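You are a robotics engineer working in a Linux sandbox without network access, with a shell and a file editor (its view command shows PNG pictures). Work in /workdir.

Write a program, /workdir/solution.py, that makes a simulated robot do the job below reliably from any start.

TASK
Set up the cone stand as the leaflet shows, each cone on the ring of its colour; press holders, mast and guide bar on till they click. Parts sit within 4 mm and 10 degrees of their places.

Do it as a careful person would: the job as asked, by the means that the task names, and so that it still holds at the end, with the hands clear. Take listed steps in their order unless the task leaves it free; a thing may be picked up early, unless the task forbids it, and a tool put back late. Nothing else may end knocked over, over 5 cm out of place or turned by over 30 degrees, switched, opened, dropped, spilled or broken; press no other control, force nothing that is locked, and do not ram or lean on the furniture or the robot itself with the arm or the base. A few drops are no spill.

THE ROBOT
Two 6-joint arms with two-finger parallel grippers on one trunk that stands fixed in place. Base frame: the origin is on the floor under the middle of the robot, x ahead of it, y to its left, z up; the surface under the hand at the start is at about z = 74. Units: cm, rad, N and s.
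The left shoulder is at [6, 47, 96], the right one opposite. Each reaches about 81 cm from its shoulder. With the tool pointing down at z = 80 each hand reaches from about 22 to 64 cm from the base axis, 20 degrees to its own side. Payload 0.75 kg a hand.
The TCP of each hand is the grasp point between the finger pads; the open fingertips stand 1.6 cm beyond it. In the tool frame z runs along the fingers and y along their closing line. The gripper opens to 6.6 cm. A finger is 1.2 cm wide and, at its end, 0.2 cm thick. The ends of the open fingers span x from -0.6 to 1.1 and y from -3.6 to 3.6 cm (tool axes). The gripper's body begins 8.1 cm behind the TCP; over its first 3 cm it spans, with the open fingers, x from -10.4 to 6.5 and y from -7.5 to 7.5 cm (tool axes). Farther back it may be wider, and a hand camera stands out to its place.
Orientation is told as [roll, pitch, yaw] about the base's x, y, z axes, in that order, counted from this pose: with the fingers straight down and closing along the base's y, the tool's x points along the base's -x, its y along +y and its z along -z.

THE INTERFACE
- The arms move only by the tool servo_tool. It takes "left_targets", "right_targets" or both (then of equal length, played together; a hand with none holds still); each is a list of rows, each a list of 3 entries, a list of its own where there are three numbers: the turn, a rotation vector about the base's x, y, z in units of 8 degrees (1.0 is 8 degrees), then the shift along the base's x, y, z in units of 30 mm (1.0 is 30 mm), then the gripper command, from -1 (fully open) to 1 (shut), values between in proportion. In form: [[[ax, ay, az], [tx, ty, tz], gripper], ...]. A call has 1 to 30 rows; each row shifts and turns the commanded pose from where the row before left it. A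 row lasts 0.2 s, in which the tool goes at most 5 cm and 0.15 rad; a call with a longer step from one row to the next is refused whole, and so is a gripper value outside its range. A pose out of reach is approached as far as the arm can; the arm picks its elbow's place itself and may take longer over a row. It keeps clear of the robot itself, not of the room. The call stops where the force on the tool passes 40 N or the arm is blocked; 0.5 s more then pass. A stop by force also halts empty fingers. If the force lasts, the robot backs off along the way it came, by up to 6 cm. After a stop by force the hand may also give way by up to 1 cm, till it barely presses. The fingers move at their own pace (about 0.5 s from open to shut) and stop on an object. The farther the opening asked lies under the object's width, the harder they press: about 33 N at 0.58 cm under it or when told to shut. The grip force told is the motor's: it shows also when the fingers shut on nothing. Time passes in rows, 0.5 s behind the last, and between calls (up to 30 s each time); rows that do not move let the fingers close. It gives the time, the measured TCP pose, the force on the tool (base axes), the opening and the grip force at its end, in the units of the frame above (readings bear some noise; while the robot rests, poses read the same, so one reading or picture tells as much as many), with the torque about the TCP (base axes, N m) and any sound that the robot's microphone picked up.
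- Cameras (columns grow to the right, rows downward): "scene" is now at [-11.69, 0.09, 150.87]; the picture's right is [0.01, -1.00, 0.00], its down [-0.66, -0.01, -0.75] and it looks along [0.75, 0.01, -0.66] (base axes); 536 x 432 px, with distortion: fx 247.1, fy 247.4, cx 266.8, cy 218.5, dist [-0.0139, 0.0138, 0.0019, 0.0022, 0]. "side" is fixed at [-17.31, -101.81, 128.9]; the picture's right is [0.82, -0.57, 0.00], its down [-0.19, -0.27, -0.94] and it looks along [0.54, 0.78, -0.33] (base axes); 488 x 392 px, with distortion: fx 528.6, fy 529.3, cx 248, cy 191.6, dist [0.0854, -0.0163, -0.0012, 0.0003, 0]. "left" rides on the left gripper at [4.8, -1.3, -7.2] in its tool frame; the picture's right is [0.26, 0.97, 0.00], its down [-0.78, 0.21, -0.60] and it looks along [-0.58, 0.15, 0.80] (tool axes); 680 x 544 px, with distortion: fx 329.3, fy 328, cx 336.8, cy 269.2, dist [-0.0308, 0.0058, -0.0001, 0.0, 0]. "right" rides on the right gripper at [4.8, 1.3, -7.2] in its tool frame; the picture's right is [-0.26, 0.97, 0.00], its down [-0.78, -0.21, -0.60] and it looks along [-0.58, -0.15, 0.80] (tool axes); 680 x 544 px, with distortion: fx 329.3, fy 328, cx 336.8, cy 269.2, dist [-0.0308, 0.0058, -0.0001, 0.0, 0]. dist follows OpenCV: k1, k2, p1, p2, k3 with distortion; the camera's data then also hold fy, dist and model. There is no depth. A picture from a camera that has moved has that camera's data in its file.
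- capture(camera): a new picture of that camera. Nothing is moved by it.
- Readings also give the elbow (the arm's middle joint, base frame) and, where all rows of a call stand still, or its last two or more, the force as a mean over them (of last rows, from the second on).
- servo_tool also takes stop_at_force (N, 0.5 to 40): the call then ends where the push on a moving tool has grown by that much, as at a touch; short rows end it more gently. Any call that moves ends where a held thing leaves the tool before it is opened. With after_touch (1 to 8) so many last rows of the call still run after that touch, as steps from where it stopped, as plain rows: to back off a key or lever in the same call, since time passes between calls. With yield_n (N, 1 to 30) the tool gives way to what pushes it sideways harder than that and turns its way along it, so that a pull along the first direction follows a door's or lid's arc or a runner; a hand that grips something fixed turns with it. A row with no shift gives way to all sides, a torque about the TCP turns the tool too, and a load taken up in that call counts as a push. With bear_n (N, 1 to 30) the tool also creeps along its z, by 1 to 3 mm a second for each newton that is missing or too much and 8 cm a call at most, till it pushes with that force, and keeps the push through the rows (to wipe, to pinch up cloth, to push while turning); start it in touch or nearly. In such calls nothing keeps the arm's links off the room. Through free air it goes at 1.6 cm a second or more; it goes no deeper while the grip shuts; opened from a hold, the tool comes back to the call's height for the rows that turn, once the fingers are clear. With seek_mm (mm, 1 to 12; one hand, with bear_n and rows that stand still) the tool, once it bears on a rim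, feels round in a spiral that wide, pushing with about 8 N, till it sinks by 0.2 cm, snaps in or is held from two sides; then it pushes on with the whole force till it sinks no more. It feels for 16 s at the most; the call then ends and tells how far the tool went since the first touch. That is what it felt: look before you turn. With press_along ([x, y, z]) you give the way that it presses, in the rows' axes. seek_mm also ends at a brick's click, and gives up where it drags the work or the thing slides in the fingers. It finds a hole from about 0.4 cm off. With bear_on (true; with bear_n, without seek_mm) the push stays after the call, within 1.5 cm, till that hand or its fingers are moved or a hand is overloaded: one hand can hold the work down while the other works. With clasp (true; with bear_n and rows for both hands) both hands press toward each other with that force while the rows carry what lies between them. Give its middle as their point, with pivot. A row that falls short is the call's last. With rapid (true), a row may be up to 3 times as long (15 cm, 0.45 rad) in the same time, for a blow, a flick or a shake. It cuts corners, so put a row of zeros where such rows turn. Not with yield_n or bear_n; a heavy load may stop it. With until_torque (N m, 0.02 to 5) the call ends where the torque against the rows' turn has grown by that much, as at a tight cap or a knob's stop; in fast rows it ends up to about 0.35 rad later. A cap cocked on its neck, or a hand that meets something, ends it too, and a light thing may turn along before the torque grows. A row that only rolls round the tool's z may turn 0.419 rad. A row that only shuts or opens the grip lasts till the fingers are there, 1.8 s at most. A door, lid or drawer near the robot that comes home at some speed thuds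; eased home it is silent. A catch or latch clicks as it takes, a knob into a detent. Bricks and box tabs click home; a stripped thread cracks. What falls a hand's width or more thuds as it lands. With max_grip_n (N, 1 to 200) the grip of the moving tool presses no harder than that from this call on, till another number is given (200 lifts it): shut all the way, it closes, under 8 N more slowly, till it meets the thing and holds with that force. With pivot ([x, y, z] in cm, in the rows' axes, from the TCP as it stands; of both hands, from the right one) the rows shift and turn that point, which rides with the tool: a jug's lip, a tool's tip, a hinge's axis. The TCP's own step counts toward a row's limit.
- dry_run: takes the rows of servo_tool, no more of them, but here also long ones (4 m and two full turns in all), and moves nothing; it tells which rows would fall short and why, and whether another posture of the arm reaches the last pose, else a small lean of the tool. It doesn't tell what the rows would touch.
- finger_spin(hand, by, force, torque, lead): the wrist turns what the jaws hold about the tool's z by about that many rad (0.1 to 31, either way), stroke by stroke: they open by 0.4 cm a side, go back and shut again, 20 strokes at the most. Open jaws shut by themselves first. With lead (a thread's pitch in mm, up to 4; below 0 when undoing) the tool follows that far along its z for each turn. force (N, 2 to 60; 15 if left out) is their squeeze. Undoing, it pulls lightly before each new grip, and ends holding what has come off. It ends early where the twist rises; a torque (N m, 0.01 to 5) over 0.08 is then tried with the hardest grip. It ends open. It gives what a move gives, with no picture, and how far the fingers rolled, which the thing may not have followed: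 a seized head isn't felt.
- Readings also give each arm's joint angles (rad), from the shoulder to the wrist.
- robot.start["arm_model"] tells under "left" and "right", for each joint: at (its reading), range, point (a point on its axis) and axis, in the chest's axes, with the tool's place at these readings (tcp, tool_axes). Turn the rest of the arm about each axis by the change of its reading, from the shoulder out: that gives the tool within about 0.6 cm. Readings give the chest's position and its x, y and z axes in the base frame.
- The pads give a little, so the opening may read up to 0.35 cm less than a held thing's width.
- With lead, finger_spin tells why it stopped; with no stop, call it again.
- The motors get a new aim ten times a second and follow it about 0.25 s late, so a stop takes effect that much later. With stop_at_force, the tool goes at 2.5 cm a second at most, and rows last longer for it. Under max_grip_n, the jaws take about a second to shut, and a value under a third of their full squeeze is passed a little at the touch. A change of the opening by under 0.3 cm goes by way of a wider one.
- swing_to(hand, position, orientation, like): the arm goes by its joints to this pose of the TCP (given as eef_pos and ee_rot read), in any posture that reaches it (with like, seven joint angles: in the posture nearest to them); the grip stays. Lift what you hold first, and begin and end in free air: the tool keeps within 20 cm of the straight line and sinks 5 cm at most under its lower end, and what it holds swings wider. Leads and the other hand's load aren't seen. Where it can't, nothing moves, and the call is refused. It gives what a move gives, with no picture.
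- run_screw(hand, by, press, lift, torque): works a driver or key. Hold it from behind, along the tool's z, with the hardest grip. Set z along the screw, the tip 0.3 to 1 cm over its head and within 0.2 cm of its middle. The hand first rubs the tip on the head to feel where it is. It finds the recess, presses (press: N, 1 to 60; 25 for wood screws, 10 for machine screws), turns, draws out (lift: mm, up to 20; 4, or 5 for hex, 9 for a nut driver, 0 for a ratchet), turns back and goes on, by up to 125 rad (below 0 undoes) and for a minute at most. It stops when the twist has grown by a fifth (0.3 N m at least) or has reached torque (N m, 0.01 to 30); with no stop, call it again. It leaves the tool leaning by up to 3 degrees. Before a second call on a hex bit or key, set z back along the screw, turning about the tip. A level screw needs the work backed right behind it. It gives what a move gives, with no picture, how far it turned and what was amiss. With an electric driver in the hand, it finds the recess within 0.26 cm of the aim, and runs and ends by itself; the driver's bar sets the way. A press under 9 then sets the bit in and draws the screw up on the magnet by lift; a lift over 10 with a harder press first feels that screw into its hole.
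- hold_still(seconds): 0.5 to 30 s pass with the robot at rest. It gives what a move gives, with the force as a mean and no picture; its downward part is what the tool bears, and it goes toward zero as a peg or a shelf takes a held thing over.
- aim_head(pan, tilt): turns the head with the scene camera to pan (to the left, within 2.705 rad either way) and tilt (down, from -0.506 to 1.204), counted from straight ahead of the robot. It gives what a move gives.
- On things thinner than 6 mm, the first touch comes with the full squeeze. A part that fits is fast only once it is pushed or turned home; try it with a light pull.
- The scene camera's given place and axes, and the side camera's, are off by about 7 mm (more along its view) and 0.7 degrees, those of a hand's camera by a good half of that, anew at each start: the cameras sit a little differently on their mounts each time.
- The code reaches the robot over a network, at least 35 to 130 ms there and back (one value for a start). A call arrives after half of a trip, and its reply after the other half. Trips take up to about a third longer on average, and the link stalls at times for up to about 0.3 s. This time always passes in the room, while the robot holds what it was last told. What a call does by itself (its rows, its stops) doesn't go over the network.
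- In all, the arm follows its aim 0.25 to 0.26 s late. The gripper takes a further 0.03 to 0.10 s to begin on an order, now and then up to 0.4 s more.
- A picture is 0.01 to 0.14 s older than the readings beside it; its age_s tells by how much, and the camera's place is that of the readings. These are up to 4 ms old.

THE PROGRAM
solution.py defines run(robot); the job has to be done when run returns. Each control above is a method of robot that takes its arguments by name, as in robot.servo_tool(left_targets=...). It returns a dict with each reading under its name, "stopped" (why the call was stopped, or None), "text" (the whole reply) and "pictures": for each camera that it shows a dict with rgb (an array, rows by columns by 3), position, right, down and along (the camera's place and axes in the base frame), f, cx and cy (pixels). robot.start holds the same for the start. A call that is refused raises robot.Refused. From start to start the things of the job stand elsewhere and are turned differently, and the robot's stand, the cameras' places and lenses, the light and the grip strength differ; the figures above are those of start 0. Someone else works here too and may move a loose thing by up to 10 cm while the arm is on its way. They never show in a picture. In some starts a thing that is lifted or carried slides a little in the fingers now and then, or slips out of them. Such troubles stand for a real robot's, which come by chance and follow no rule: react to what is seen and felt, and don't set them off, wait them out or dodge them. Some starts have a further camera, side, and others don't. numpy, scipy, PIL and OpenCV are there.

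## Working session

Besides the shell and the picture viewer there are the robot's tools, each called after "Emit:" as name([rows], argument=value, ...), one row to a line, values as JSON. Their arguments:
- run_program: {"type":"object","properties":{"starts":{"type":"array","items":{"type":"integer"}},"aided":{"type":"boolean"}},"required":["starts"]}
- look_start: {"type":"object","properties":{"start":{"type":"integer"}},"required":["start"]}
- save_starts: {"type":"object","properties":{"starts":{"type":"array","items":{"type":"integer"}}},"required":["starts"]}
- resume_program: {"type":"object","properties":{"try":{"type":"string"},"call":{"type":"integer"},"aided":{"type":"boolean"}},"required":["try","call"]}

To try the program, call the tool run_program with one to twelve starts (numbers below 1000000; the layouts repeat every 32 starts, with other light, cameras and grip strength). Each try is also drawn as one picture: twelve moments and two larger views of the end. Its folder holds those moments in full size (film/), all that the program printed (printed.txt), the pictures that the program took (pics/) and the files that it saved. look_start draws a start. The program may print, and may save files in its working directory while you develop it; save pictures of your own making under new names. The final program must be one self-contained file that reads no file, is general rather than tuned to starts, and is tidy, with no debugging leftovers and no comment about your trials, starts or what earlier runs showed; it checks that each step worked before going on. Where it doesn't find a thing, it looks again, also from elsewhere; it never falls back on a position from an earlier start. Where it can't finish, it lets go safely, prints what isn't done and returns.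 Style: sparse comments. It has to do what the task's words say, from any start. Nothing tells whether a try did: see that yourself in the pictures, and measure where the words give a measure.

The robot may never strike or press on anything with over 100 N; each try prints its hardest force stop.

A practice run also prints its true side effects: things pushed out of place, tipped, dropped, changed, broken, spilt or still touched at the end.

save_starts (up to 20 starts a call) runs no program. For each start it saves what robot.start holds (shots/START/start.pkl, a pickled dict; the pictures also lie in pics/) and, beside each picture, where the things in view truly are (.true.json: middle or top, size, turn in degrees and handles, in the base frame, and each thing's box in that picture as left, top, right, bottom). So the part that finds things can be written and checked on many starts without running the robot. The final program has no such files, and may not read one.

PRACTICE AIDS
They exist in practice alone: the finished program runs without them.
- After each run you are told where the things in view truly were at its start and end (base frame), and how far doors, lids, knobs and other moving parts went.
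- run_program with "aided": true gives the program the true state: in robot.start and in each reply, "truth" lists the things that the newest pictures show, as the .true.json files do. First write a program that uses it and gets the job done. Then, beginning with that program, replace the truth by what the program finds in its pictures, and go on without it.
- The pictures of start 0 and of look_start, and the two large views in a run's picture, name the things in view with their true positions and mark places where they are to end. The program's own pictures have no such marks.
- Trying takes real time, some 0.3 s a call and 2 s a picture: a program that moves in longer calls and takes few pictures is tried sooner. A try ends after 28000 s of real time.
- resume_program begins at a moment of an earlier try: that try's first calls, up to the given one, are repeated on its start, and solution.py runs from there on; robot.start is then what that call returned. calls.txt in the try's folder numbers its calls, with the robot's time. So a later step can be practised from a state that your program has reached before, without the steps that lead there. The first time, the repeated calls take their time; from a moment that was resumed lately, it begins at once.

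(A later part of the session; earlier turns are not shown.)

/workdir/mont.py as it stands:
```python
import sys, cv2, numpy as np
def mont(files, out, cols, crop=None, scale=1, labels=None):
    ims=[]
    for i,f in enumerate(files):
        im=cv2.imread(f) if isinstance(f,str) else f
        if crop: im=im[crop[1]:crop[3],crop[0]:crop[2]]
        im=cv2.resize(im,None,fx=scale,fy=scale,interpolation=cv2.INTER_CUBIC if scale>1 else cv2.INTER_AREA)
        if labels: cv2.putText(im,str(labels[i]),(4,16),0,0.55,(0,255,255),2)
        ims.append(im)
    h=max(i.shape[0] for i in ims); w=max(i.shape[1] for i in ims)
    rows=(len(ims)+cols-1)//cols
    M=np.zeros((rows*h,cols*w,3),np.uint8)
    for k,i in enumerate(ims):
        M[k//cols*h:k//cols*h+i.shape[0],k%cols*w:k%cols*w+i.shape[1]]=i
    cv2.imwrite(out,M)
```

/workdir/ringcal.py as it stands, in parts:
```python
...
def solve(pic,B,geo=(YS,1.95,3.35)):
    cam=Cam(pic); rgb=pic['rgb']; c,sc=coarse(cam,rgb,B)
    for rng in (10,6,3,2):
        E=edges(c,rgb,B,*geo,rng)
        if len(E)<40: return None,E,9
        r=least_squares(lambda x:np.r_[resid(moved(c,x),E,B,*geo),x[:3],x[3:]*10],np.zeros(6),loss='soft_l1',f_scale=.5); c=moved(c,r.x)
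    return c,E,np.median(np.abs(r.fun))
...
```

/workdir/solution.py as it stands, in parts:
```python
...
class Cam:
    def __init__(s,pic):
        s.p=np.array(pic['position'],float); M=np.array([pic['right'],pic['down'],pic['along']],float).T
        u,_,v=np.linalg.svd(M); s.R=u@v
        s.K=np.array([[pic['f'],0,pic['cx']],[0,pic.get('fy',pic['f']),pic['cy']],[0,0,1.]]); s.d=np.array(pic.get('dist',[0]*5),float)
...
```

```bash
cd /workdir; mkdir -p src
cat > src/a_math.py <<'E'
"""Sets up the overlock cone stand: holders, cones, mast, guide bar. Units: cm, rad, N."""
import copy

import cv2
import numpy as np
from scipy.optimize import least_squares
from scipy.spatial import ConvexHull
from scipy.spatial.transform import Rotation

EX, EY, EZ = np.eye(3)
DEG = np.pi / 180


# ---------------------------------------------------------------- poses

def unit(v):
    return v / np.maximum(np.linalg.norm(v, axis=-1, keepdims=True), 1e-9)


def turn(v):
    return cv2.Rodrigues(np.asarray(v, float))[0]


def turn_of(R):
    return Rotation.from_matrix(R).as_rotvec()


def rot_y(a):
    c, s = np.cos(a), np.sin(a)
    return np.array([[c, 0, s], [0, 1, 0], [-s, 0, c]])


def rot_z(a):
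    c, s = np.cos(a), np.sin(a)
    return np.array([[c, -s, 0], [s, c, 0], [0, 0, 1]])


def turn_onto(a, b):
    axis = np.cross(a, b)
    if np.linalg.norm(axis) < 1e-9:
        axis = np.cross(a, EX if abs(a[0]) < 0.9 else EY) * 1e-6
    return turn(unit(axis * 1e6) * angle(a, b))


def angle(a, b):
    return np.arccos(np.clip(unit(a) @ unit(b), -1, 1))


def pose(p=(0, 0, 0), R=None):
    T = np.eye(4)
    T[:3, 3] = p
    if R is not None:
        T[:3, :3] = R
    return T


def inv(T):
    return pose(-T[:3, :3].T @ T[:3, 3], T[:3, :3].T)


def apply(T, X):
    return np.asarray(X) @ T[:3, :3].T + T[:3, 3]


def nudge(T, x):
    """T shifted by x[:3] and turned about its origin by x[3:], both in the outer axes."""
    return pose(T[:3, 3] + x[:3], turn(x[3:]) @ T[:3, :3])


def shifted(T, d):
    return pose(T[:3, 3] + d, T[:3, :3])


def between(A, B):
    return np.r_[B[:3, 3] - A[:3, 3], turn_of(B[:3, :3] @ A[:3, :3].T)]


def soft(x, zero, one):
    return np.clip((x - zero) / (one - zero), 0, 1)
E
cat > src/b_vision.py <<'E'


# ---------------------------------------------------------------- pictures and edge fitting

COLOURS = ("yellow", "green", "red", "blue")


class Piece:
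    """A convex part of a model. A flat one (with a facing) is seen from that side only."""

    def __init__(self, points, look, around=None, facing=None, weight=1.0, edges=True):
        self.points = np.asarray(points, float)
        self.look, self.around, self.facing = look, around, facing
        self.weight, self.edges = weight, edges
        self.planes = None
        if facing is None:
            self.planes = np.unique(ConvexHull(self.points).equations.round(5), axis=0)

    def hides(self, eye, X, margin=0.0, beyond=-0.12):
        """Whether the sight lines from eye to X (and so much farther) pass through the piece."""
        d = X - eye
        length = np.linalg.norm(d, axis=1)
        start = self.planes[:, :3] @ eye + self.planes[:, 3] - margin
        rate = (d / length[:, None]) @ self.planes[:, :3].T
        t = -start / np.where(np.abs(rate) < 1e-9, 1e-9, rate)
        enter = np.where(rate < 0, t, -np.inf).max(1)
        leave = np.where(rate >= 0, t, np.inf).min(1)
        return (enter < leave) & (enter < length + beyond) & (leave > 0)


class View:
    """A picture with its camera; T (columns: right, down, along) is the camera's pose."""

    def __init__(self, pic):
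        u, _, v = np.linalg.svd(np.array([pic["right"], pic["down"], pic["along"]], float).T)
        self.read = pose(pic["position"], u @ v)
        self.T = self.read
        self.K = np.array([[pic["f"], 0, pic["cx"]], [0, pic.get("fy", pic["f"]), pic["cy"]], [0, 0, 1.0]])
        self.dist = np.array(pic.get("dist", [0] * 5), float)
        self.rgb = cv2.GaussianBlur(np.asarray(pic["rgb"], np.float32), (0, 0), 0.6)
        self.height, self.width = self.rgb.shape[:2]
        self.blocked = np.zeros((self.height, self.width), np.uint8)
        self.maps = {}

    @property
    def eye(self):
        return self.T[:3, 3]

    def likeness(self, look):
        if not self.maps:
            log = np.log(self.rgb + 6)
            u, v = log[..., 0] - log[..., 1], log[..., 2] - log[..., 1]
            value = self.rgb.max(2)
            neutral = soft(u - v, 0.44, 0.26) * soft(np.maximum(np.abs(u), np.abs(v)), 0.34, 0.22)
            self.maps = {
                "yellow": soft(-v, 0.6, 0.82) * soft(u, 0.55, 0.42) * soft(u, -0.15, -0.05),
                "green": soft(np.minimum(-u, -v), 0.06, 0.2),
                "red": soft(u, 0.45, 0.7),
                "blue": soft(np.minimum(v, v - u - 0.15), 0.1, 0.25),
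                "grey": neutral,
                "dark": np.maximum(neutral * soft(value, 175, 125), soft(value, 50, 30)),
                "black": soft(value, 95, 55),
                "white": neutral * soft(value, 90, 150),
            }
        return self.maps[look]

    def project(self, X):
        C = (np.asarray(X) - self.eye) @ self.T[:3, :3]
        z = np.maximum(C[..., 2], 0.05)
        x, y = C[..., 0] / z, C[..., 1] / z
        r = np.minimum(x * x + y * y, 2.5)
        k1, k2, p1, p2, k3 = self.dist
        g = 1 + r * (k1 + r * (k2 + r * k3))
        cx, cy = np.clip(x, -1.6, 1.6), np.clip(y, -1.6, 1.6)
        x, y = x * g + 2 * p1 * cx * cy + p2 * (r + 2 * cx * cx), y * g + p1 * (r + 2 * cy * cy) + 2 * p2 * cx * cy
        return np.stack([self.K[0, 0] * x + self.K[0, 2], self.K[1, 1] * y + self.K[1, 2]], -1)

    def depth(self, X):
        return (np.asarray(X) - self.eye) @ self.T[:3, 2]

    def rays(self, uv):
        n = cv2.undistortPoints(np.asarray(uv, float).reshape(-1, 1, 2), self.K, self.dist).reshape(-1, 2)
        return np.c_[n, np.ones(len(n))] @ self.T[:3, :3].T

    def at_height(self, uv, z):
        r = self.rays(uv)
        return self.eye + r * ((z - self.eye[2]) / np.minimum(r[:, 2], -1e-3))[:, None]

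    def open_at(self, uv, border=3):
        u, v = np.round(uv[..., 0]).astype(int), np.round(uv[..., 1]).astype(int)
        inside = (u >= border) & (u < self.width - border) & (v >= border) & (v < self.height - border)
        return inside & (self.blocked[v.clip(0, self.height - 1), u.clip(0, self.width - 1)] == 0)

    def paint(self, image, pieces, T, value=1):
        for piece in pieces:
            X = apply(T, piece.points)
            X = X[self.depth(X) > 0.4]
            if len(X) > 2:
                hull = cv2.convexHull(self.project(X).clip(-2e4, 2e4).astype(np.float32))
                cv2.fillConvexPoly(image, np.round(hull * 16).astype(np.int32), value, cv2.LINE_8, 4)
        return image


def sample(image, uv):
    uv = uv.astype(np.float32)
    return cv2.remap(image, uv[..., 0], uv[..., 1], cv2.INTER_LINEAR, borderMode=cv2.BORDER_REPLICATE)


def outline(view, pieces, T, others=(), spacing=4.0):
    """Visible outline points of a model: (points in its frame, outward picture normals, piece numbers)."""
    eye = apply(inv(T), view.eye)
    points, normals, owners = [], [], []
    for k, piece in enumerate(pieces):
        P = piece.points
        if not piece.edges or (piece.facing is not None and unit(eye - P.mean(0)) @ piece.facing < 0.12):
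            continue
        C = apply(inv(view.T) @ T, P)
        if C[:, 2].min() < 0.5:
            continue
        order = cv2.convexHull((C[:, :2] / C[:, 2:] * 300).astype(np.float32), returnPoints=False)[:, 0]
        A, B = P[order], P[np.roll(order, -1)]
        step = view.project(apply(T, B)) - view.project(apply(T, A))
        ends = np.r_[0, np.cumsum(np.linalg.norm(step, axis=1) + 1e-6)]
        count = int(np.clip(ends[-1] / spacing, 8, 160))
        at = (np.arange(count) + 0.5) * ends[-1] / count
        i = np.searchsorted(ends, at) - 1
        points.append(A[i] + (B[i] - A[i]) * ((at - ends[i]) / (ends[i + 1] - ends[i]))[:, None])
        normals.append(unit(np.c_[step[i, 1], -step[i, 0]]))
        owners.append(np.full(count, k))
    if not points:
        return np.zeros((0, 3)), np.zeros((0, 2)), np.zeros(0, int)
    X, N, K = np.concatenate(points), np.concatenate(normals), np.concatenate(owners)
    keep = view.open_at(view.project(apply(T, X)))
    X, N, K = X[keep], N[keep], K[keep]
    for k, piece in enumerate(pieces):
        if piece.planes is not None and len(X):
            same = np.array([p.look == piece.look and p.facing is None for p in pieces])[K]
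            keep = (K == k) | ~piece.hides(eye, X, 0.02, np.where(same, 99.0, -0.25))
            X, N, K = X[keep], N[keep], K[keep]
    for model, where in others:
        local = inv(where) @ T
        for piece in model:
            if piece.planes is not None and len(X):
                keep = ~piece.hides(apply(local, eye), apply(local, X), 0.15, 0.0)
                X, N, K = X[keep], N[keep], K[keep]
    return X, N, K


def edge_gate(view, pieces, K, inner, outer):
    """How well the picture inside and outside an edge has the looks that the pieces ask for."""
    gate = np.ones(inner.shape[:-1], np.float32)
    for look, around in {(pieces[k].look, pieces[k].around) for k in np.unique(K)}:
        rows = np.array([(p.look, p.around) == (look, around) for p in pieces])[K]
        if look == "any":
            continue
        if look in ("darker", "lighter"):
            ratio = (sample(view.rgb, outer[rows]).max(-1) + 8) / (sample(view.rgb, inner[rows]).max(-1) + 8)
            g = soft(np.log(ratio) * (1 if look == "darker" else -1), 0.05, 0.35)
        elif around is None:
            g = sample(view.likeness(look), inner[rows]) * (1 - 0.85 * sample(view.likeness(look), outer[rows]))
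        else:
            g = sample(view.likeness(look), inner[rows])
        if around is not None:
            g = g * sample(view.likeness(around), outer[rows])
        gate[rows] = g
    return gate


def find_edges(view, pieces, K, uv, N, reach):
    """Offsets (px) along the normals to the best edges, and how good these are."""
    s = np.arange(-reach - 1.5, reach + 1.6, 0.5)
    line = uv[:, None] + N[:, None] * s[None, :, None]
    colour = sample(view.rgb, line)
    slope = np.linalg.norm(colour[:, 4:] - colour[:, :-4], axis=2)
    left, mid, right = slope[:, :-2], slope[:, 1:-1], slope[:, 2:]
    line, s = line[:, 3:-3], s[3:-3]
    gate = edge_gate(view, pieces, K, line - 2.2 * N[:, None], line + 2.2 * N[:, None])
    quality = gate * mid / (mid + 14) * ((mid >= left) & (mid > right)) * view.open_at(line)
    best = (quality * (1 - 0.45 * (s / (reach + 0.5)) ** 2)).argmax(1)
    rows = np.arange(len(uv))
    a, b, c = left[rows, best], mid[rows, best], right[rows, best]
    return s[best] + 0.25 * np.clip((a - c) / np.minimum(a - 2 * b + c, -1e-6), -1, 1), quality[rows, best]


def best_shift(view, pieces, T, others, reach):
    """Searches the picture round the expected outline; gives T moved across the line of sight."""
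    X, N, K = outline(view, pieces, T, others, 6.0)
    if len(X) < 8:
        return T
    X, N, K = (a[::1 + len(K) // 160] for a in (X, N, K))
    uv = view.project(apply(T, X))
    stride = 2.0 if reach < 26 else 3.0
    s = np.arange(-reach, reach + 0.1, stride)
    shifts = np.stack(np.meshgrid(s, s), -1).reshape(-1, 2)
    at = uv[:, None] + shifts[None]
    gate = edge_gate(view, pieces, K, at - 3 * N[:, None], at + 3 * N[:, None]) * view.open_at(at)
    shift = shifts[(gate.mean(0) * (1 - 0.2 * (shifts ** 2).sum(1) / reach ** 2)).argmax()]
    middle = apply(T, X.mean(0))
    centre = view.project(middle)
    a, b = view.rays([centre, centre + shift])
    return shifted(T, (unit(b) - unit(a)) * np.linalg.norm(middle - view.eye))


def spread(shift, twist, axes=None):
    """Information matrix of a pose known to so many cm and degrees along the given axes."""
    A = np.kron(np.eye(2), np.eye(3) if axes is None else axes)
    sigma = np.r_[np.broadcast_to(shift, 3), np.broadcast_to(twist, 3) * DEG]
    return A @ np.diag(sigma ** -2.0) @ A.T


class Fit:
    """Pose T of a model, with the share (support) and number (count) of outline points that met an edge."""

    def __init__(self, T, info, support=0.0, count=0, expected=0):
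        self.T, self.info, self.support, self.count, self.expected = T, info, support, count, expected

    def doubt(self, point):
        """Standard deviation (cm) of a point of the model."""
        J = np.c_[np.eye(3), np.cross(np.eye(3), self.T[:3, :3] @ point).T]
        return np.sqrt(np.linalg.eigvalsh(J @ np.linalg.inv(self.info) @ J.T)[-1])


def fit_model(views, pieces, T, prior, others=(), reaches=(8, 5, 3, 2), centre=None):
    """Moves a model till its outline lies on the edges in the views; prior holds it near centre."""
    centre = T if centre is None else centre
    weights = np.array([p.weight for p in pieces])
    fit = Fit(T, prior)
    for reach in reaches:
        found, expected = [], 0
        for view in views:
            X, N, K = outline(view, pieces, T, others)
            expected += len(X)
            if len(X):
                uv = view.project(apply(T, X))
                offset, quality = find_edges(view, pieces, K, uv, N, reach)
                ok = quality > 0.15
                found.append((view, X[ok], N[ok], (uv + N * offset[:, None])[ok], (quality * weights[K])[ok]))
        if sum(len(f[1]) for f in found) < 6:
            return Fit(T, prior, expected=expected)
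        for scale in (0.6 * reach, 0.35 * reach, 0.25 * reach, 0.25 * reach):
            info, pull, count = prior.copy(), -prior @ between(centre, T), 0
            for view, X, N, goal, weight in found:
                W = apply(T, X)
                uv = view.project(W)
                miss = ((goal - uv) * N).sum(1)
                G = np.stack([((view.project(W + 0.01 * e) - uv) * N).sum(1) * 100 for e in np.eye(3)], 1)
                J = np.c_[G, np.cross(W - T[:3, 3], G)]
                w = weight / (1 + (miss / scale) ** 2) ** 2 / max(scale, 0.7) ** 2
                info += J.T @ (J * w[:, None])
                pull += J.T @ (w * miss)
                count += int((np.abs(miss) < 1.2).sum())
            T = nudge(T, np.linalg.solve(info, pull))
        fit = Fit(T, info, count / max(expected, 1), count, expected)
    return fit
E
cat > dev.py <<'E'
import pickle, json, glob, sys, time
from mont import mont
for f in sorted(glob.glob('/workdir/src/*.py')): exec(compile(open(f).read(),f,'exec'))
np.set_printoptions(precision=2,suppress=True,linewidth=170)
def things(s):
    T={}
    for c in ['scene','left','right','side']:
        for t in json.load(open(f'/workdir/shots/{s}/pics/000_{c}.true.json'))['things']: T[(t['name'],tuple(t['centre']))]=t
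    return list(T.values())
def start(s): return pickle.load(open(f'/workdir/shots/{s}/start.pkl','rb'))
def rdT(rd,h): return pose(rd[h+'_eef_pos'],Rotation.from_euler('xyz',rd[h+'_ee_rot']).as_matrix()@np.diag([-1.,1,-1]))
def show(view,models,z=1,box=None,gain=.7,others=(),flip=True):
    im=(255*(view.rgb[...,::-1].clip(0,255)/255.)**gain).astype(np.uint8)
    if box is not None and len(box)==3:
        c=view.project(np.array(box[0],float)); w,h=box[1:]; x0=int(np.clip(c[0]-w/2,0,view.width-w)); y0=int(np.clip(c[1]-h/2,0,view.height-h)); box=(x0,y0,x0+w,y0+h)
    x0,y0,x1,y1=box or (0,0,view.width,view.height)
    im=cv2.resize(im[y0:y1,x0:x1],None,fx=z,fy=z,interpolation=cv2.INTER_CUBIC)
    for pieces,T in models:
        X,N,K=outline(view,pieces,T,others)
        if not len(X): continue
        uv=view.project(apply(T,X)); off,q=find_edges(view,pieces,K,uv,N,2)
        for u,o,qq in zip(uv,off,q):
            cv2.circle(im,tuple(np.round(((u-[x0,y0]+.5)*z-.5)*16).astype(int)),16,(0,255,0) if qq>.15 and abs(o)<1.2 else (255,0,255),-1,cv2.LINE_AA,4)
    return cv2.rotate(im,cv2.ROTATE_180) if flip else im
E
cat > fing.py <<'E'
from dev import *
# joint fit of finger edge lines + per-picture mount errors
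Vs=[]
for s in range(32):
    d=start(s)
    for h in ('left','right'):
        v=View(d['pictures'][h]); v.T=inv(rdT(d,h))@v.read; Vs.append([h,v,d[h+'_finger_gap']])
for h in ('left','right'):
    T0=[v.T for hh,v,g in Vs if hh==h]; m=nudge(T0[0],np.mean([between(T0[0],T) for T in T0],0)); print(h,m[:3].round(4).tolist())
    for hh,v,g in Vs:
        if hh==h: v.T=m; v.nom=m
# params: tip z; far inner edge x,y at tip and at z=-5 ; near outer edge x,y at tip and z=-2.5
def lines(P,g):
    zt=P[0]; out=[]
    for sg in (1,-1):
        M=np.array([1,sg,1]); o=np.array([0,g/2,0])
        f=lambda *a:(np.array(a)+o)*M
        out+=[(f(P[1],P[2],zt),f(P[3],P[4],-5),.1,1),(f(P[5],P[6],zt),f(P[7],P[8],-2.5),.1,1),(f(P[1],P[2],zt),f(P[5],P[2],zt),.2,.8)]
    return out
P=np.array([1.4,-.2,0,-2.3,.6,.85,.1,1.5,1.6]); pc=[Piece(np.eye(3),'darker',facing=EZ)]
def samp(v,P,g):
    X=[];N=[];I=[]
    for i,(a,b,t0,t1) in enumerate(lines(P,g)):
        t=np.linspace(t0,t1,5 if i%3==2 else 16); x=a+(b-a)*t[:,None]; u=v.project(x); d=unit(v.project(x+.01*(b-a))-u); n=np.c_[d[:,1],-d[:,0]]
        inner=v.project(np.array([.3,np.sign(a[1])*(g/2+.4),-.5])); n*=np.sign(((u-inner)*n).sum(1))[:,None]
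        X.append(x);N.append(n)
    return np.concatenate(X),np.concatenate(N)
D=np.zeros((len(Vs),6))
for it,reach in enumerate((22,14,8,5,3,2,2)):
    obs=[]
    for k,(h,v,g) in enumerate(Vs):
        v.T=nudge(v.nom,D[k]); X,N=samp(v,P,g); u=v.project(X); off,q=find_edges(v,pc,np.zeros(len(X),int),u,N,reach); obs.append((u+N*off[:,None],N,(q>.4)&v.open_at(u)))
    def res(k,P,d):
        h,v,g=Vs[k]; v.T=nudge(v.nom,d); u,N,ok=obs[k]
        return np.r_[((v.project(samp(v,P,g)[0])-u)*N).sum(1)*ok,d[:3]/.25,d[3:]/(.3*DEG)]
    for _ in range(3):
        H=np.eye(9)*1e-2; b=np.zeros(9); keep=[]; R=[]
        for k in range(len(Vs)):
            r=res(k,P,D[k]); Jp=np.stack([(res(k,P+1e-4*e,D[k])-r)/1e-4 for e in np.eye(9)],1); Jd=np.stack([(res(k,P,D[k]+1e-5*e)-r)/1e-5 for e in np.eye(6)],1)
            w=1/(1+(r/(.3*reach))**2)**2/max(.3*reach,.7)**2; w[-6:]=1; A=np.linalg.inv(Jd.T@(Jd*w[:,None])); C=Jp.T@(Jd*w[:,None])
            H+=Jp.T@(Jp*w[:,None])-C@A@C.T; b+=Jp.T@(w*r)-C@A@Jd.T@(w*r); keep.append((A,C,Jd.T@(w*r))); R.append(r[:-6])
        dp=-np.linalg.solve(H,b); P=P+dp
        for k,(A,C,gd) in enumerate(keep): D[k]-=A@(gd+C.T@dp)
    R=np.array(R); print(it,P,np.sqrt(np.diag(np.linalg.inv(H))),np.median(np.abs(R[R!=0])),(R!=0).mean())
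print(D[:,:3].mean(0),D[:,:3].std(0),np.degrees(D[:,3:].std(0)),np.median(R,0).round(1),(R!=0).mean(0))
E
time python3 fing.py
```

```text
left [[0.2561, -0.7757, -0.5768, 4.8194], [0.9667, 0.2054, 0.153, -1.2759], [-0.0002, -0.5967, 0.8025, -7.2746]]
right [[-0.2561, -0.7758, -0.5766, 4.8174], [0.9667, -0.2056, -0.1527, 1.2814], [-0.0001, -0.5965, 0.8026, -7.227]]
0 [ 1.07  0.08 -0.19 -2.12  0.42  1.01  0.03  1.74  1.52] [0.22 0.13 0.08 0.2  0.1  0.11 0.16 0.08 0.19] 0.7295221340566086 0.941722972972973
1 [ 0.81  0.25 -0.3  -1.85  0.28  1.13 -0.07  1.81  1.32] [0.21 0.12 0.08 0.2  0.1  0.11 0.13 0.07 0.19] 0.28708215966995193 0.9674831081081081
2 [ 0.76  0.28 -0.31 -1.8   0.26  1.15 -0.08  1.82  1.3 ] [0.21 0.12 0.08 0.2  0.1  0.1  0.1  0.06 0.18] 0.16481747694492704 0.9575591216216216
3 [ 0.75  0.29 -0.32 -1.78  0.25  1.16 -0.08  1.82  1.29] [0.21 0.12 0.08 0.19 0.1  0.1  0.1  0.06 0.18] 0.11430154565404717 0.9375
4 [ 0.74  0.29 -0.32 -1.78  0.25  1.16 -0.07  1.82  1.28] [0.21 0.12 0.08 0.19 0.1  0.1  0.09 0.06 0.17] 0.08289922375130351 0.933277027027027
5 [ 0.69  0.31 -0.34 -1.74  0.23  1.18 -0.09  1.83  1.25] [0.21 0.12 0.08 0.19 0.1  0.1  0.09 0.06 0.17] 0.0743772538328287 0.9286317567567568
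6 [ 0.67  0.33 -0.34 -1.72  0.22  1.19 -0.09  1.84  1.23] [0.21 0.12 0.08 0.19 0.1  0.1  0.09 0.06 0.17] 0.07538272869892809 0.926731418918919
[ 0. -0.  0.] [0.21 0.2  0.29] [0.21 0.2  0.27] [-0.  -0.  -0.   0.  -0.  -0.   0.  -0.   0.   0.   0.   0.  -0.   0.   0.   0.  -0.  -0.  -0.  -0.  -0.   0.   0.   0.  -0.  -0.   0.  -0.   0.  -0.  -0.   0.  -0.
 -0.   0.   0.   0.1  0.   0.   0.   0.   0.   0.   0.  -0.   0.   0.   0.  -0.  -0.   0.  -0.  -0.   0.  -0.   0.   0.   0.   0.   0.   0.   0.   0.   0.  -0.  -0.
 -0.  -0.   0.  -0.   0.   0.   0.   0. ] [0.94 0.95 0.98 0.97 0.95 0.95 0.95 0.95 0.97 0.94 0.95 0.97 0.97 0.95 0.97 0.94 0.97 0.97 0.95 0.95 0.95 0.95 0.95 0.92 0.95 0.95 0.97 0.94 0.95 0.94 0.94 0.95 0.95
 0.94 0.92 0.95 0.94 0.88 0.92 0.94 0.94 0.92 0.94 0.94 0.94 0.94 0.92 0.92 0.91 0.91 0.92 0.94 0.89 0.91 0.91 0.91 0.91 0.89 0.91 0.91 0.92 0.89 0.89 0.91 0.91 0.91
 0.92 0.91 0.89 0.83 0.83 0.81 0.84 0.81]
real	1m6.295s
user	1m4.942s
sys	0m0.840s
```

```bash
cd /workdir && ls && cat src/a_math.py && cat src/b_vision.py && cat dev.py
```

```text
a2.py
base0.py
base1.py
col.py
dev.py
e1.py
e2.py
e3.py
fing.py
kin.py
mont.py
ov.py
pics
pnp.pkl
ringcal.py
runs
shots
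solution.py
src
start0
v
"""Sets up the overlock cone stand: holders, cones, mast, guide bar. Units: cm, rad, N."""
import copy

import cv2
import numpy as np
from scipy.optimize import least_squares
from scipy.spatial import ConvexHull
from scipy.spatial.transform import Rotation

EX, EY, EZ = np.eye(3)
DEG = np.pi / 180


# ---------------------------------------------------------------- poses

def unit(v):
    return v / np.maximum(np.linalg.norm(v, axis=-1, keepdims=True), 1e-9)


def turn(v):
    return cv2.Rodrigues(np.asarray(v, float))[0]


def turn_of(R):
    return Rotation.from_matrix(R).as_rotvec()


def rot_y(a):
    c, s = np.cos(a), np.sin(a)
    return np.array([[c, 0, s], [0, 1, 0], [-s, 0, c]])


def rot_z(a):
    c, s = np.cos(a), np.sin(a)
    return np.array([[c, -s, 0], [s, c, 0], [0, 0, 1]])


def turn_onto(a, b):
    axis = np.cross(a, b)
    if np.linalg.norm(axis) < 1e-9:
        axis = np.cross(a, EX if abs(a[0]) < 0.9 else EY) * 1e-6
    return turn(unit(axis * 1e6) * angle(a, b))


def angle(a, b):
    return np.arccos(np.clip(unit(a) @ unit(b), -1, 1))


def pose(p=(0, 0, 0), R=None):
    T = np.eye(4)
    T[:3, 3] = p
    if R is not None:
        T[:3, :3] = R
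    return T


def inv(T):
    return pose(-T[:3, :3].T @ T[:3, 3], T[:3, :3].T)


def apply(T, X):
    return np.asarray(X) @ T[:3, :3].T + T[:3, 3]


def nudge(T, x):
    """T shifted by x[:3] and turned about its origin by x[3:], both in the outer axes."""
    return pose(T[:3, 3] + x[:3], turn(x[3:]) @ T[:3, :3])


def shifted(T, d):
    return pose(T[:3, 3] + d, T[:3, :3])


def between(A, B):
    return np.r_[B[:3, 3] - A[:3, 3], turn_of(B[:3, :3] @ A[:3, :3].T)]


def soft(x, zero, one):
    return np.clip((x - zero) / (one - zero), 0, 1)


# ---------------------------------------------------------------- pictures and edge fitting

COLOURS = ("yellow", "green", "red", "blue")


class Piece:
    """A convex part of a model. A flat one (with a facing) is seen from that side only."""

    def __init__(self, points, look, around=None, facing=None, weight=1.0, edges=True):
        self.points = np.asarray(points, float)
        self.look, self.around, self.facing = look, around, facing
        self.weight, self.edges = weight, edges
        self.planes = None
        if facing is None:
            self.planes = np.unique(ConvexHull(self.points).equations.round(5), axis=0)

    def hides(self, eye, X, margin=0.0, beyond=-0.12):
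        """Whether the sight lines from eye to X (and so much farther) pass through the piece."""
        d = X - eye
        length = np.linalg.norm(d, axis=1)
        start = self.planes[:, :3] @ eye + self.planes[:, 3] - margin
        rate = (d / length[:, None]) @ self.planes[:, :3].T
        t = -start / np.where(np.abs(rate) < 1e-9, 1e-9, rate)
        enter = np.where(rate < 0, t, -np.inf).max(1)
        leave = np.where(rate >= 0, t, np.inf).min(1)
        return (enter < leave) & (enter < length + beyond) & (leave > 0)


class View:
    """A picture with its camera; T (columns: right, down, along) is the camera's pose."""

    def __init__(self, pic):
        u, _, v = np.linalg.svd(np.array([pic["right"], pic["down"], pic["along"]], float).T)
        self.read = pose(pic["position"], u @ v)
        self.T = self.read
        self.K = np.array([[pic["f"], 0, pic["cx"]], [0, pic.get("fy", pic["f"]), pic["cy"]], [0, 0, 1.0]])
        self.dist = np.array(pic.get("dist", [0] * 5), float)
        self.rgb = cv2.GaussianBlur(np.asarray(pic["rgb"], np.float32), (0, 0), 0.6)
        self.height, self.width = self.rgb.shape[:2]
        self.blocked = np.zeros((self.height, self.width), np.uint8)
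        self.maps = {}

    @property
    def eye(self):
        return self.T[:3, 3]

    def likeness(self, look):
        if not self.maps:
            log = np.log(self.rgb + 6)
            u, v = log[..., 0] - log[..., 1], log[..., 2] - log[..., 1]
            value = self.rgb.max(2)
            neutral = soft(u - v, 0.44, 0.26) * soft(np.maximum(np.abs(u), np.abs(v)), 0.34, 0.22)
            self.maps = {
                "yellow": soft(-v, 0.6, 0.82) * soft(u, 0.55, 0.42) * soft(u, -0.15, -0.05),
                "green": soft(np.minimum(-u, -v), 0.06, 0.2),
                "red": soft(u, 0.45, 0.7),
                "blue": soft(np.minimum(v, v - u - 0.15), 0.1, 0.25),
                "grey": neutral,
                "dark": np.maximum(neutral * soft(value, 175, 125), soft(value, 50, 30)),
                "black": soft(value, 95, 55),
                "white": neutral * soft(value, 90, 150),
            }
        return self.maps[look]

    def project(self, X):
        C = (np.asarray(X) - self.eye) @ self.T[:3, :3]
        z = np.maximum(C[..., 2], 0.05)
        x, y = C[..., 0] / z, C[..., 1] / z
        r = np.minimum(x * x + y * y, 2.5)
        k1, k2, p1, p2, k3 = self.dist
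        g = 1 + r * (k1 + r * (k2 + r * k3))
        cx, cy = np.clip(x, -1.6, 1.6), np.clip(y, -1.6, 1.6)
        x, y = x * g + 2 * p1 * cx * cy + p2 * (r + 2 * cx * cx), y * g + p1 * (r + 2 * cy * cy) + 2 * p2 * cx * cy
        return np.stack([self.K[0, 0] * x + self.K[0, 2], self.K[1, 1] * y + self.K[1, 2]], -1)

    def depth(self, X):
        return (np.asarray(X) - self.eye) @ self.T[:3, 2]

    def rays(self, uv):
        n = cv2.undistortPoints(np.asarray(uv, float).reshape(-1, 1, 2), self.K, self.dist).reshape(-1, 2)
        return np.c_[n, np.ones(len(n))] @ self.T[:3, :3].T

    def at_height(self, uv, z):
        r = self.rays(uv)
        return self.eye + r * ((z - self.eye[2]) / np.minimum(r[:, 2], -1e-3))[:, None]

    def open_at(self, uv, border=3):
        u, v = np.round(uv[..., 0]).astype(int), np.round(uv[..., 1]).astype(int)
        inside = (u >= border) & (u < self.width - border) & (v >= border) & (v < self.height - border)
        return inside & (self.blocked[v.clip(0, self.height - 1), u.clip(0, self.width - 1)] == 0)

    def paint(self, image, pieces, T, value=1):
        for piece in pieces:
            X = apply(T, piece.points)
            X = X[self.depth(X) > 0.4]
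            if len(X) > 2:
                hull = cv2.convexHull(self.project(X).clip(-2e4, 2e4).astype(np.float32))
                cv2.fillConvexPoly(image, np.round(hull * 16).astype(np.int32), value, cv2.LINE_8, 4)
        return image


def sample(image, uv):
    uv = uv.astype(np.float32)
    return cv2.remap(image, uv[..., 0], uv[..., 1], cv2.INTER_LINEAR, borderMode=cv2.BORDER_REPLICATE)


def outline(view, pieces, T, others=(), spacing=4.0):
    """Visible outline points of a model: (points in its frame, outward picture normals, piece numbers)."""
    eye = apply(inv(T), view.eye)
    points, normals, owners = [], [], []
    for k, piece in enumerate(pieces):
        P = piece.points
        if not piece.edges or (piece.facing is not None and unit(eye - P.mean(0)) @ piece.facing < 0.12):
            continue
        C = apply(inv(view.T) @ T, P)
        if C[:, 2].min() < 0.5:
            continue
        order = cv2.convexHull((C[:, :2] / C[:, 2:] * 300).astype(np.float32), returnPoints=False)[:, 0]
        A, B = P[order], P[np.roll(order, -1)]
        step = view.project(apply(T, B)) - view.project(apply(T, A))
        ends = np.r_[0, np.cumsum(np.linalg.norm(step, axis=1) + 1e-6)]
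        count = int(np.clip(ends[-1] / spacing, 8, 160))
        at = (np.arange(count) + 0.5) * ends[-1] / count
        i = np.searchsorted(ends, at) - 1
        points.append(A[i] + (B[i] - A[i]) * ((at - ends[i]) / (ends[i + 1] - ends[i]))[:, None])
        normals.append(unit(np.c_[step[i, 1], -step[i, 0]]))
        owners.append(np.full(count, k))
    if not points:
        return np.zeros((0, 3)), np.zeros((0, 2)), np.zeros(0, int)
    X, N, K = np.concatenate(points), np.concatenate(normals), np.concatenate(owners)
    keep = view.open_at(view.project(apply(T, X)))
    X, N, K = X[keep], N[keep], K[keep]
    for k, piece in enumerate(pieces):
        if piece.planes is not None and len(X):
            same = np.array([p.look == piece.look and p.facing is None for p in pieces])[K]
            keep = (K == k) | ~piece.hides(eye, X, 0.02, np.where(same, 99.0, -0.25))
            X, N, K = X[keep], N[keep], K[keep]
    for model, where in others:
        local = inv(where) @ T
        for piece in model:
            if piece.planes is not None and len(X):
                keep = ~piece.hides(apply(local, eye), apply(local, X), 0.15, 0.0)
                X, N, K = X[keep], N[keep], K[keep]
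    return X, N, K


def edge_gate(view, pieces, K, inner, outer):
    """How well the picture inside and outside an edge has the looks that the pieces ask for."""
    gate = np.ones(inner.shape[:-1], np.float32)
    for look, around in {(pieces[k].look, pieces[k].around) for k in np.unique(K)}:
        rows = np.array([(p.look, p.around) == (look, around) for p in pieces])[K]
        if look == "any":
            continue
        if look in ("darker", "lighter"):
            ratio = (sample(view.rgb, outer[rows]).max(-1) + 8) / (sample(view.rgb, inner[rows]).max(-1) + 8)
            g = soft(np.log(ratio) * (1 if look == "darker" else -1), 0.05, 0.35)
        elif around is None:
            g = sample(view.likeness(look), inner[rows]) * (1 - 0.85 * sample(view.likeness(look), outer[rows]))
        else:
            g = sample(view.likeness(look), inner[rows])
        if around is not None:
            g = g * sample(view.likeness(around), outer[rows])
        gate[rows] = g
    return gate


def find_edges(view, pieces, K, uv, N, reach):
    """Offsets (px) along the normals to the best edges, and how good these are."""
    s = np.arange(-reach - 1.5, reach + 1.6, 0.5)
    line = uv[:, None] + N[:, None] * s[None, :, None]
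    colour = sample(view.rgb, line)
    slope = np.linalg.norm(colour[:, 4:] - colour[:, :-4], axis=2)
    left, mid, right = slope[:, :-2], slope[:, 1:-1], slope[:, 2:]
    line, s = line[:, 3:-3], s[3:-3]
    gate = edge_gate(view, pieces, K, line - 2.2 * N[:, None], line + 2.2 * N[:, None])
    quality = gate * mid / (mid + 14) * ((mid >= left) & (mid > right)) * view.open_at(line)
    best = (quality * (1 - 0.45 * (s / (reach + 0.5)) ** 2)).argmax(1)
    rows = np.arange(len(uv))
    a, b, c = left[rows, best], mid[rows, best], right[rows, best]
    return s[best] + 0.25 * np.clip((a - c) / np.minimum(a - 2 * b + c, -1e-6), -1, 1), quality[rows, best]


def best_shift(view, pieces, T, others, reach):
    """Searches the picture round the expected outline; gives T moved across the line of sight."""
    X, N, K = outline(view, pieces, T, others, 6.0)
    if len(X) < 8:
        return T
    X, N, K = (a[::1 + len(K) // 160] for a in (X, N, K))
    uv = view.project(apply(T, X))
    stride = 2.0 if reach < 26 else 3.0
    s = np.arange(-reach, reach + 0.1, stride)
    shifts = np.stack(np.meshgrid(s, s), -1).reshape(-1, 2)
    at = uv[:, None] + shifts[None]
    gate = edge_gate(view, pieces, K, at - 3 * N[:, None], at + 3 * N[:, None]) * view.open_at(at)
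    shift = shifts[(gate.mean(0) * (1 - 0.2 * (shifts ** 2).sum(1) / reach ** 2)).argmax()]
    middle = apply(T, X.mean(0))
    centre = view.project(middle)
    a, b = view.rays([centre, centre + shift])
    return shifted(T, (unit(b) - unit(a)) * np.linalg.norm(middle - view.eye))


def spread(shift, twist, axes=None):
    """Information matrix of a pose known to so many cm and degrees along the given axes."""
    A = np.kron(np.eye(2), np.eye(3) if axes is None else axes)
    sigma = np.r_[np.broadcast_to(shift, 3), np.broadcast_to(twist, 3) * DEG]
    return A @ np.diag(sigma ** -2.0) @ A.T


class Fit:
    """Pose T of a model, with the share (support) and number (count) of outline points that met an edge."""

    def __init__(self, T, info, support=0.0, count=0, expected=0):
        self.T, self.info, self.support, self.count, self.expected = T, info, support, count, expected

    def doubt(self, point):
        """Standard deviation (cm) of a point of the model."""
        J = np.c_[np.eye(3), np.cross(np.eye(3), self.T[:3, :3] @ point).T]
        return np.sqrt(np.linalg.eigvalsh(J @ np.linalg.inv(self.info) @ J.T)[-1])


def fit_model(views, pieces, T, prior, others=(), reaches=(8, 5, 3, 2), centre=None):
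    """Moves a model till its outline lies on the edges in the views; prior holds it near centre."""
    centre = T if centre is None else centre
    weights = np.array([p.weight for p in pieces])
    fit = Fit(T, prior)
    for reach in reaches:
        found, expected = [], 0
        for view in views:
            X, N, K = outline(view, pieces, T, others)
            expected += len(X)
            if len(X):
                uv = view.project(apply(T, X))
                offset, quality = find_edges(view, pieces, K, uv, N, reach)
                ok = quality > 0.15
                found.append((view, X[ok], N[ok], (uv + N * offset[:, None])[ok], (quality * weights[K])[ok]))
        if sum(len(f[1]) for f in found) < 6:
            return Fit(T, prior, expected=expected)
        for scale in (0.6 * reach, 0.35 * reach, 0.25 * reach, 0.25 * reach):
            info, pull, count = prior.copy(), -prior @ between(centre, T), 0
            for view, X, N, goal, weight in found:
                W = apply(T, X)
                uv = view.project(W)
                miss = ((goal - uv) * N).sum(1)
                G = np.stack([((view.project(W + 0.01 * e) - uv) * N).sum(1) * 100 for e in np.eye(3)], 1)
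                J = np.c_[G, np.cross(W - T[:3, 3], G)]
                w = weight / (1 + (miss / scale) ** 2) ** 2 / max(scale, 0.7) ** 2
                info += J.T @ (J * w[:, None])
                pull += J.T @ (w * miss)
                count += int((np.abs(miss) < 1.2).sum())
            T = nudge(T, np.linalg.solve(info, pull))
        fit = Fit(T, info, count / max(expected, 1), count, expected)
    return fit
import pickle, json, glob, sys, time
from mont import mont
for f in sorted(glob.glob('/workdir/src/*.py')): exec(compile(open(f).read(),f,'exec'))
np.set_printoptions(precision=2,suppress=True,linewidth=170)
def things(s):
    T={}
    for c in ['scene','left','right','side']:
        for t in json.load(open(f'/workdir/shots/{s}/pics/000_{c}.true.json'))['things']: T[(t['name'],tuple(t['centre']))]=t
    return list(T.values())
def start(s): return pickle.load(open(f'/workdir/shots/{s}/start.pkl','rb'))
def rdT(rd,h): return pose(rd[h+'_eef_pos'],Rotation.from_euler('xyz',rd[h+'_ee_rot']).as_matrix()@np.diag([-1.,1,-1]))
def show(view,models,z=1,box=None,gain=.7,others=(),flip=True):
    im=(255*(view.rgb[...,::-1].clip(0,255)/255.)**gain).astype(np.uint8)
    if box is not None and len(box)==3:
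        c=view.project(np.array(box[0],float)); w,h=box[1:]; x0=int(np.clip(c[0]-w/2,0,view.width-w)); y0=int(np.clip(c[1]-h/2,0,view.height-h)); box=(x0,y0,x0+w,y0+h)
    x0,y0,x1,y1=box or (0,0,view.width,view.height)
    im=cv2.resize(im[y0:y1,x0:x1],None,fx=z,fy=z,interpolation=cv2.INTER_CUBIC)
    for pieces,T in models:
        X,N,K=outline(view,pieces,T,others)
        if not len(X): continue
        uv=view.project(apply(T,X)); off,q=find_edges(view,pieces,K,uv,N,2)
        for u,o,qq in zip(uv,off,q):
            cv2.circle(im,tuple(np.round(((u-[x0,y0]+.5)*z-.5)*16).astype(int)),16,(0,255,0) if qq>.15 and abs(o)<1.2 else (255,0,255),-1,cv2.LINE_AA,4)
    return cv2.rotate(im,cv2.ROTATE_180) if flip else im
```

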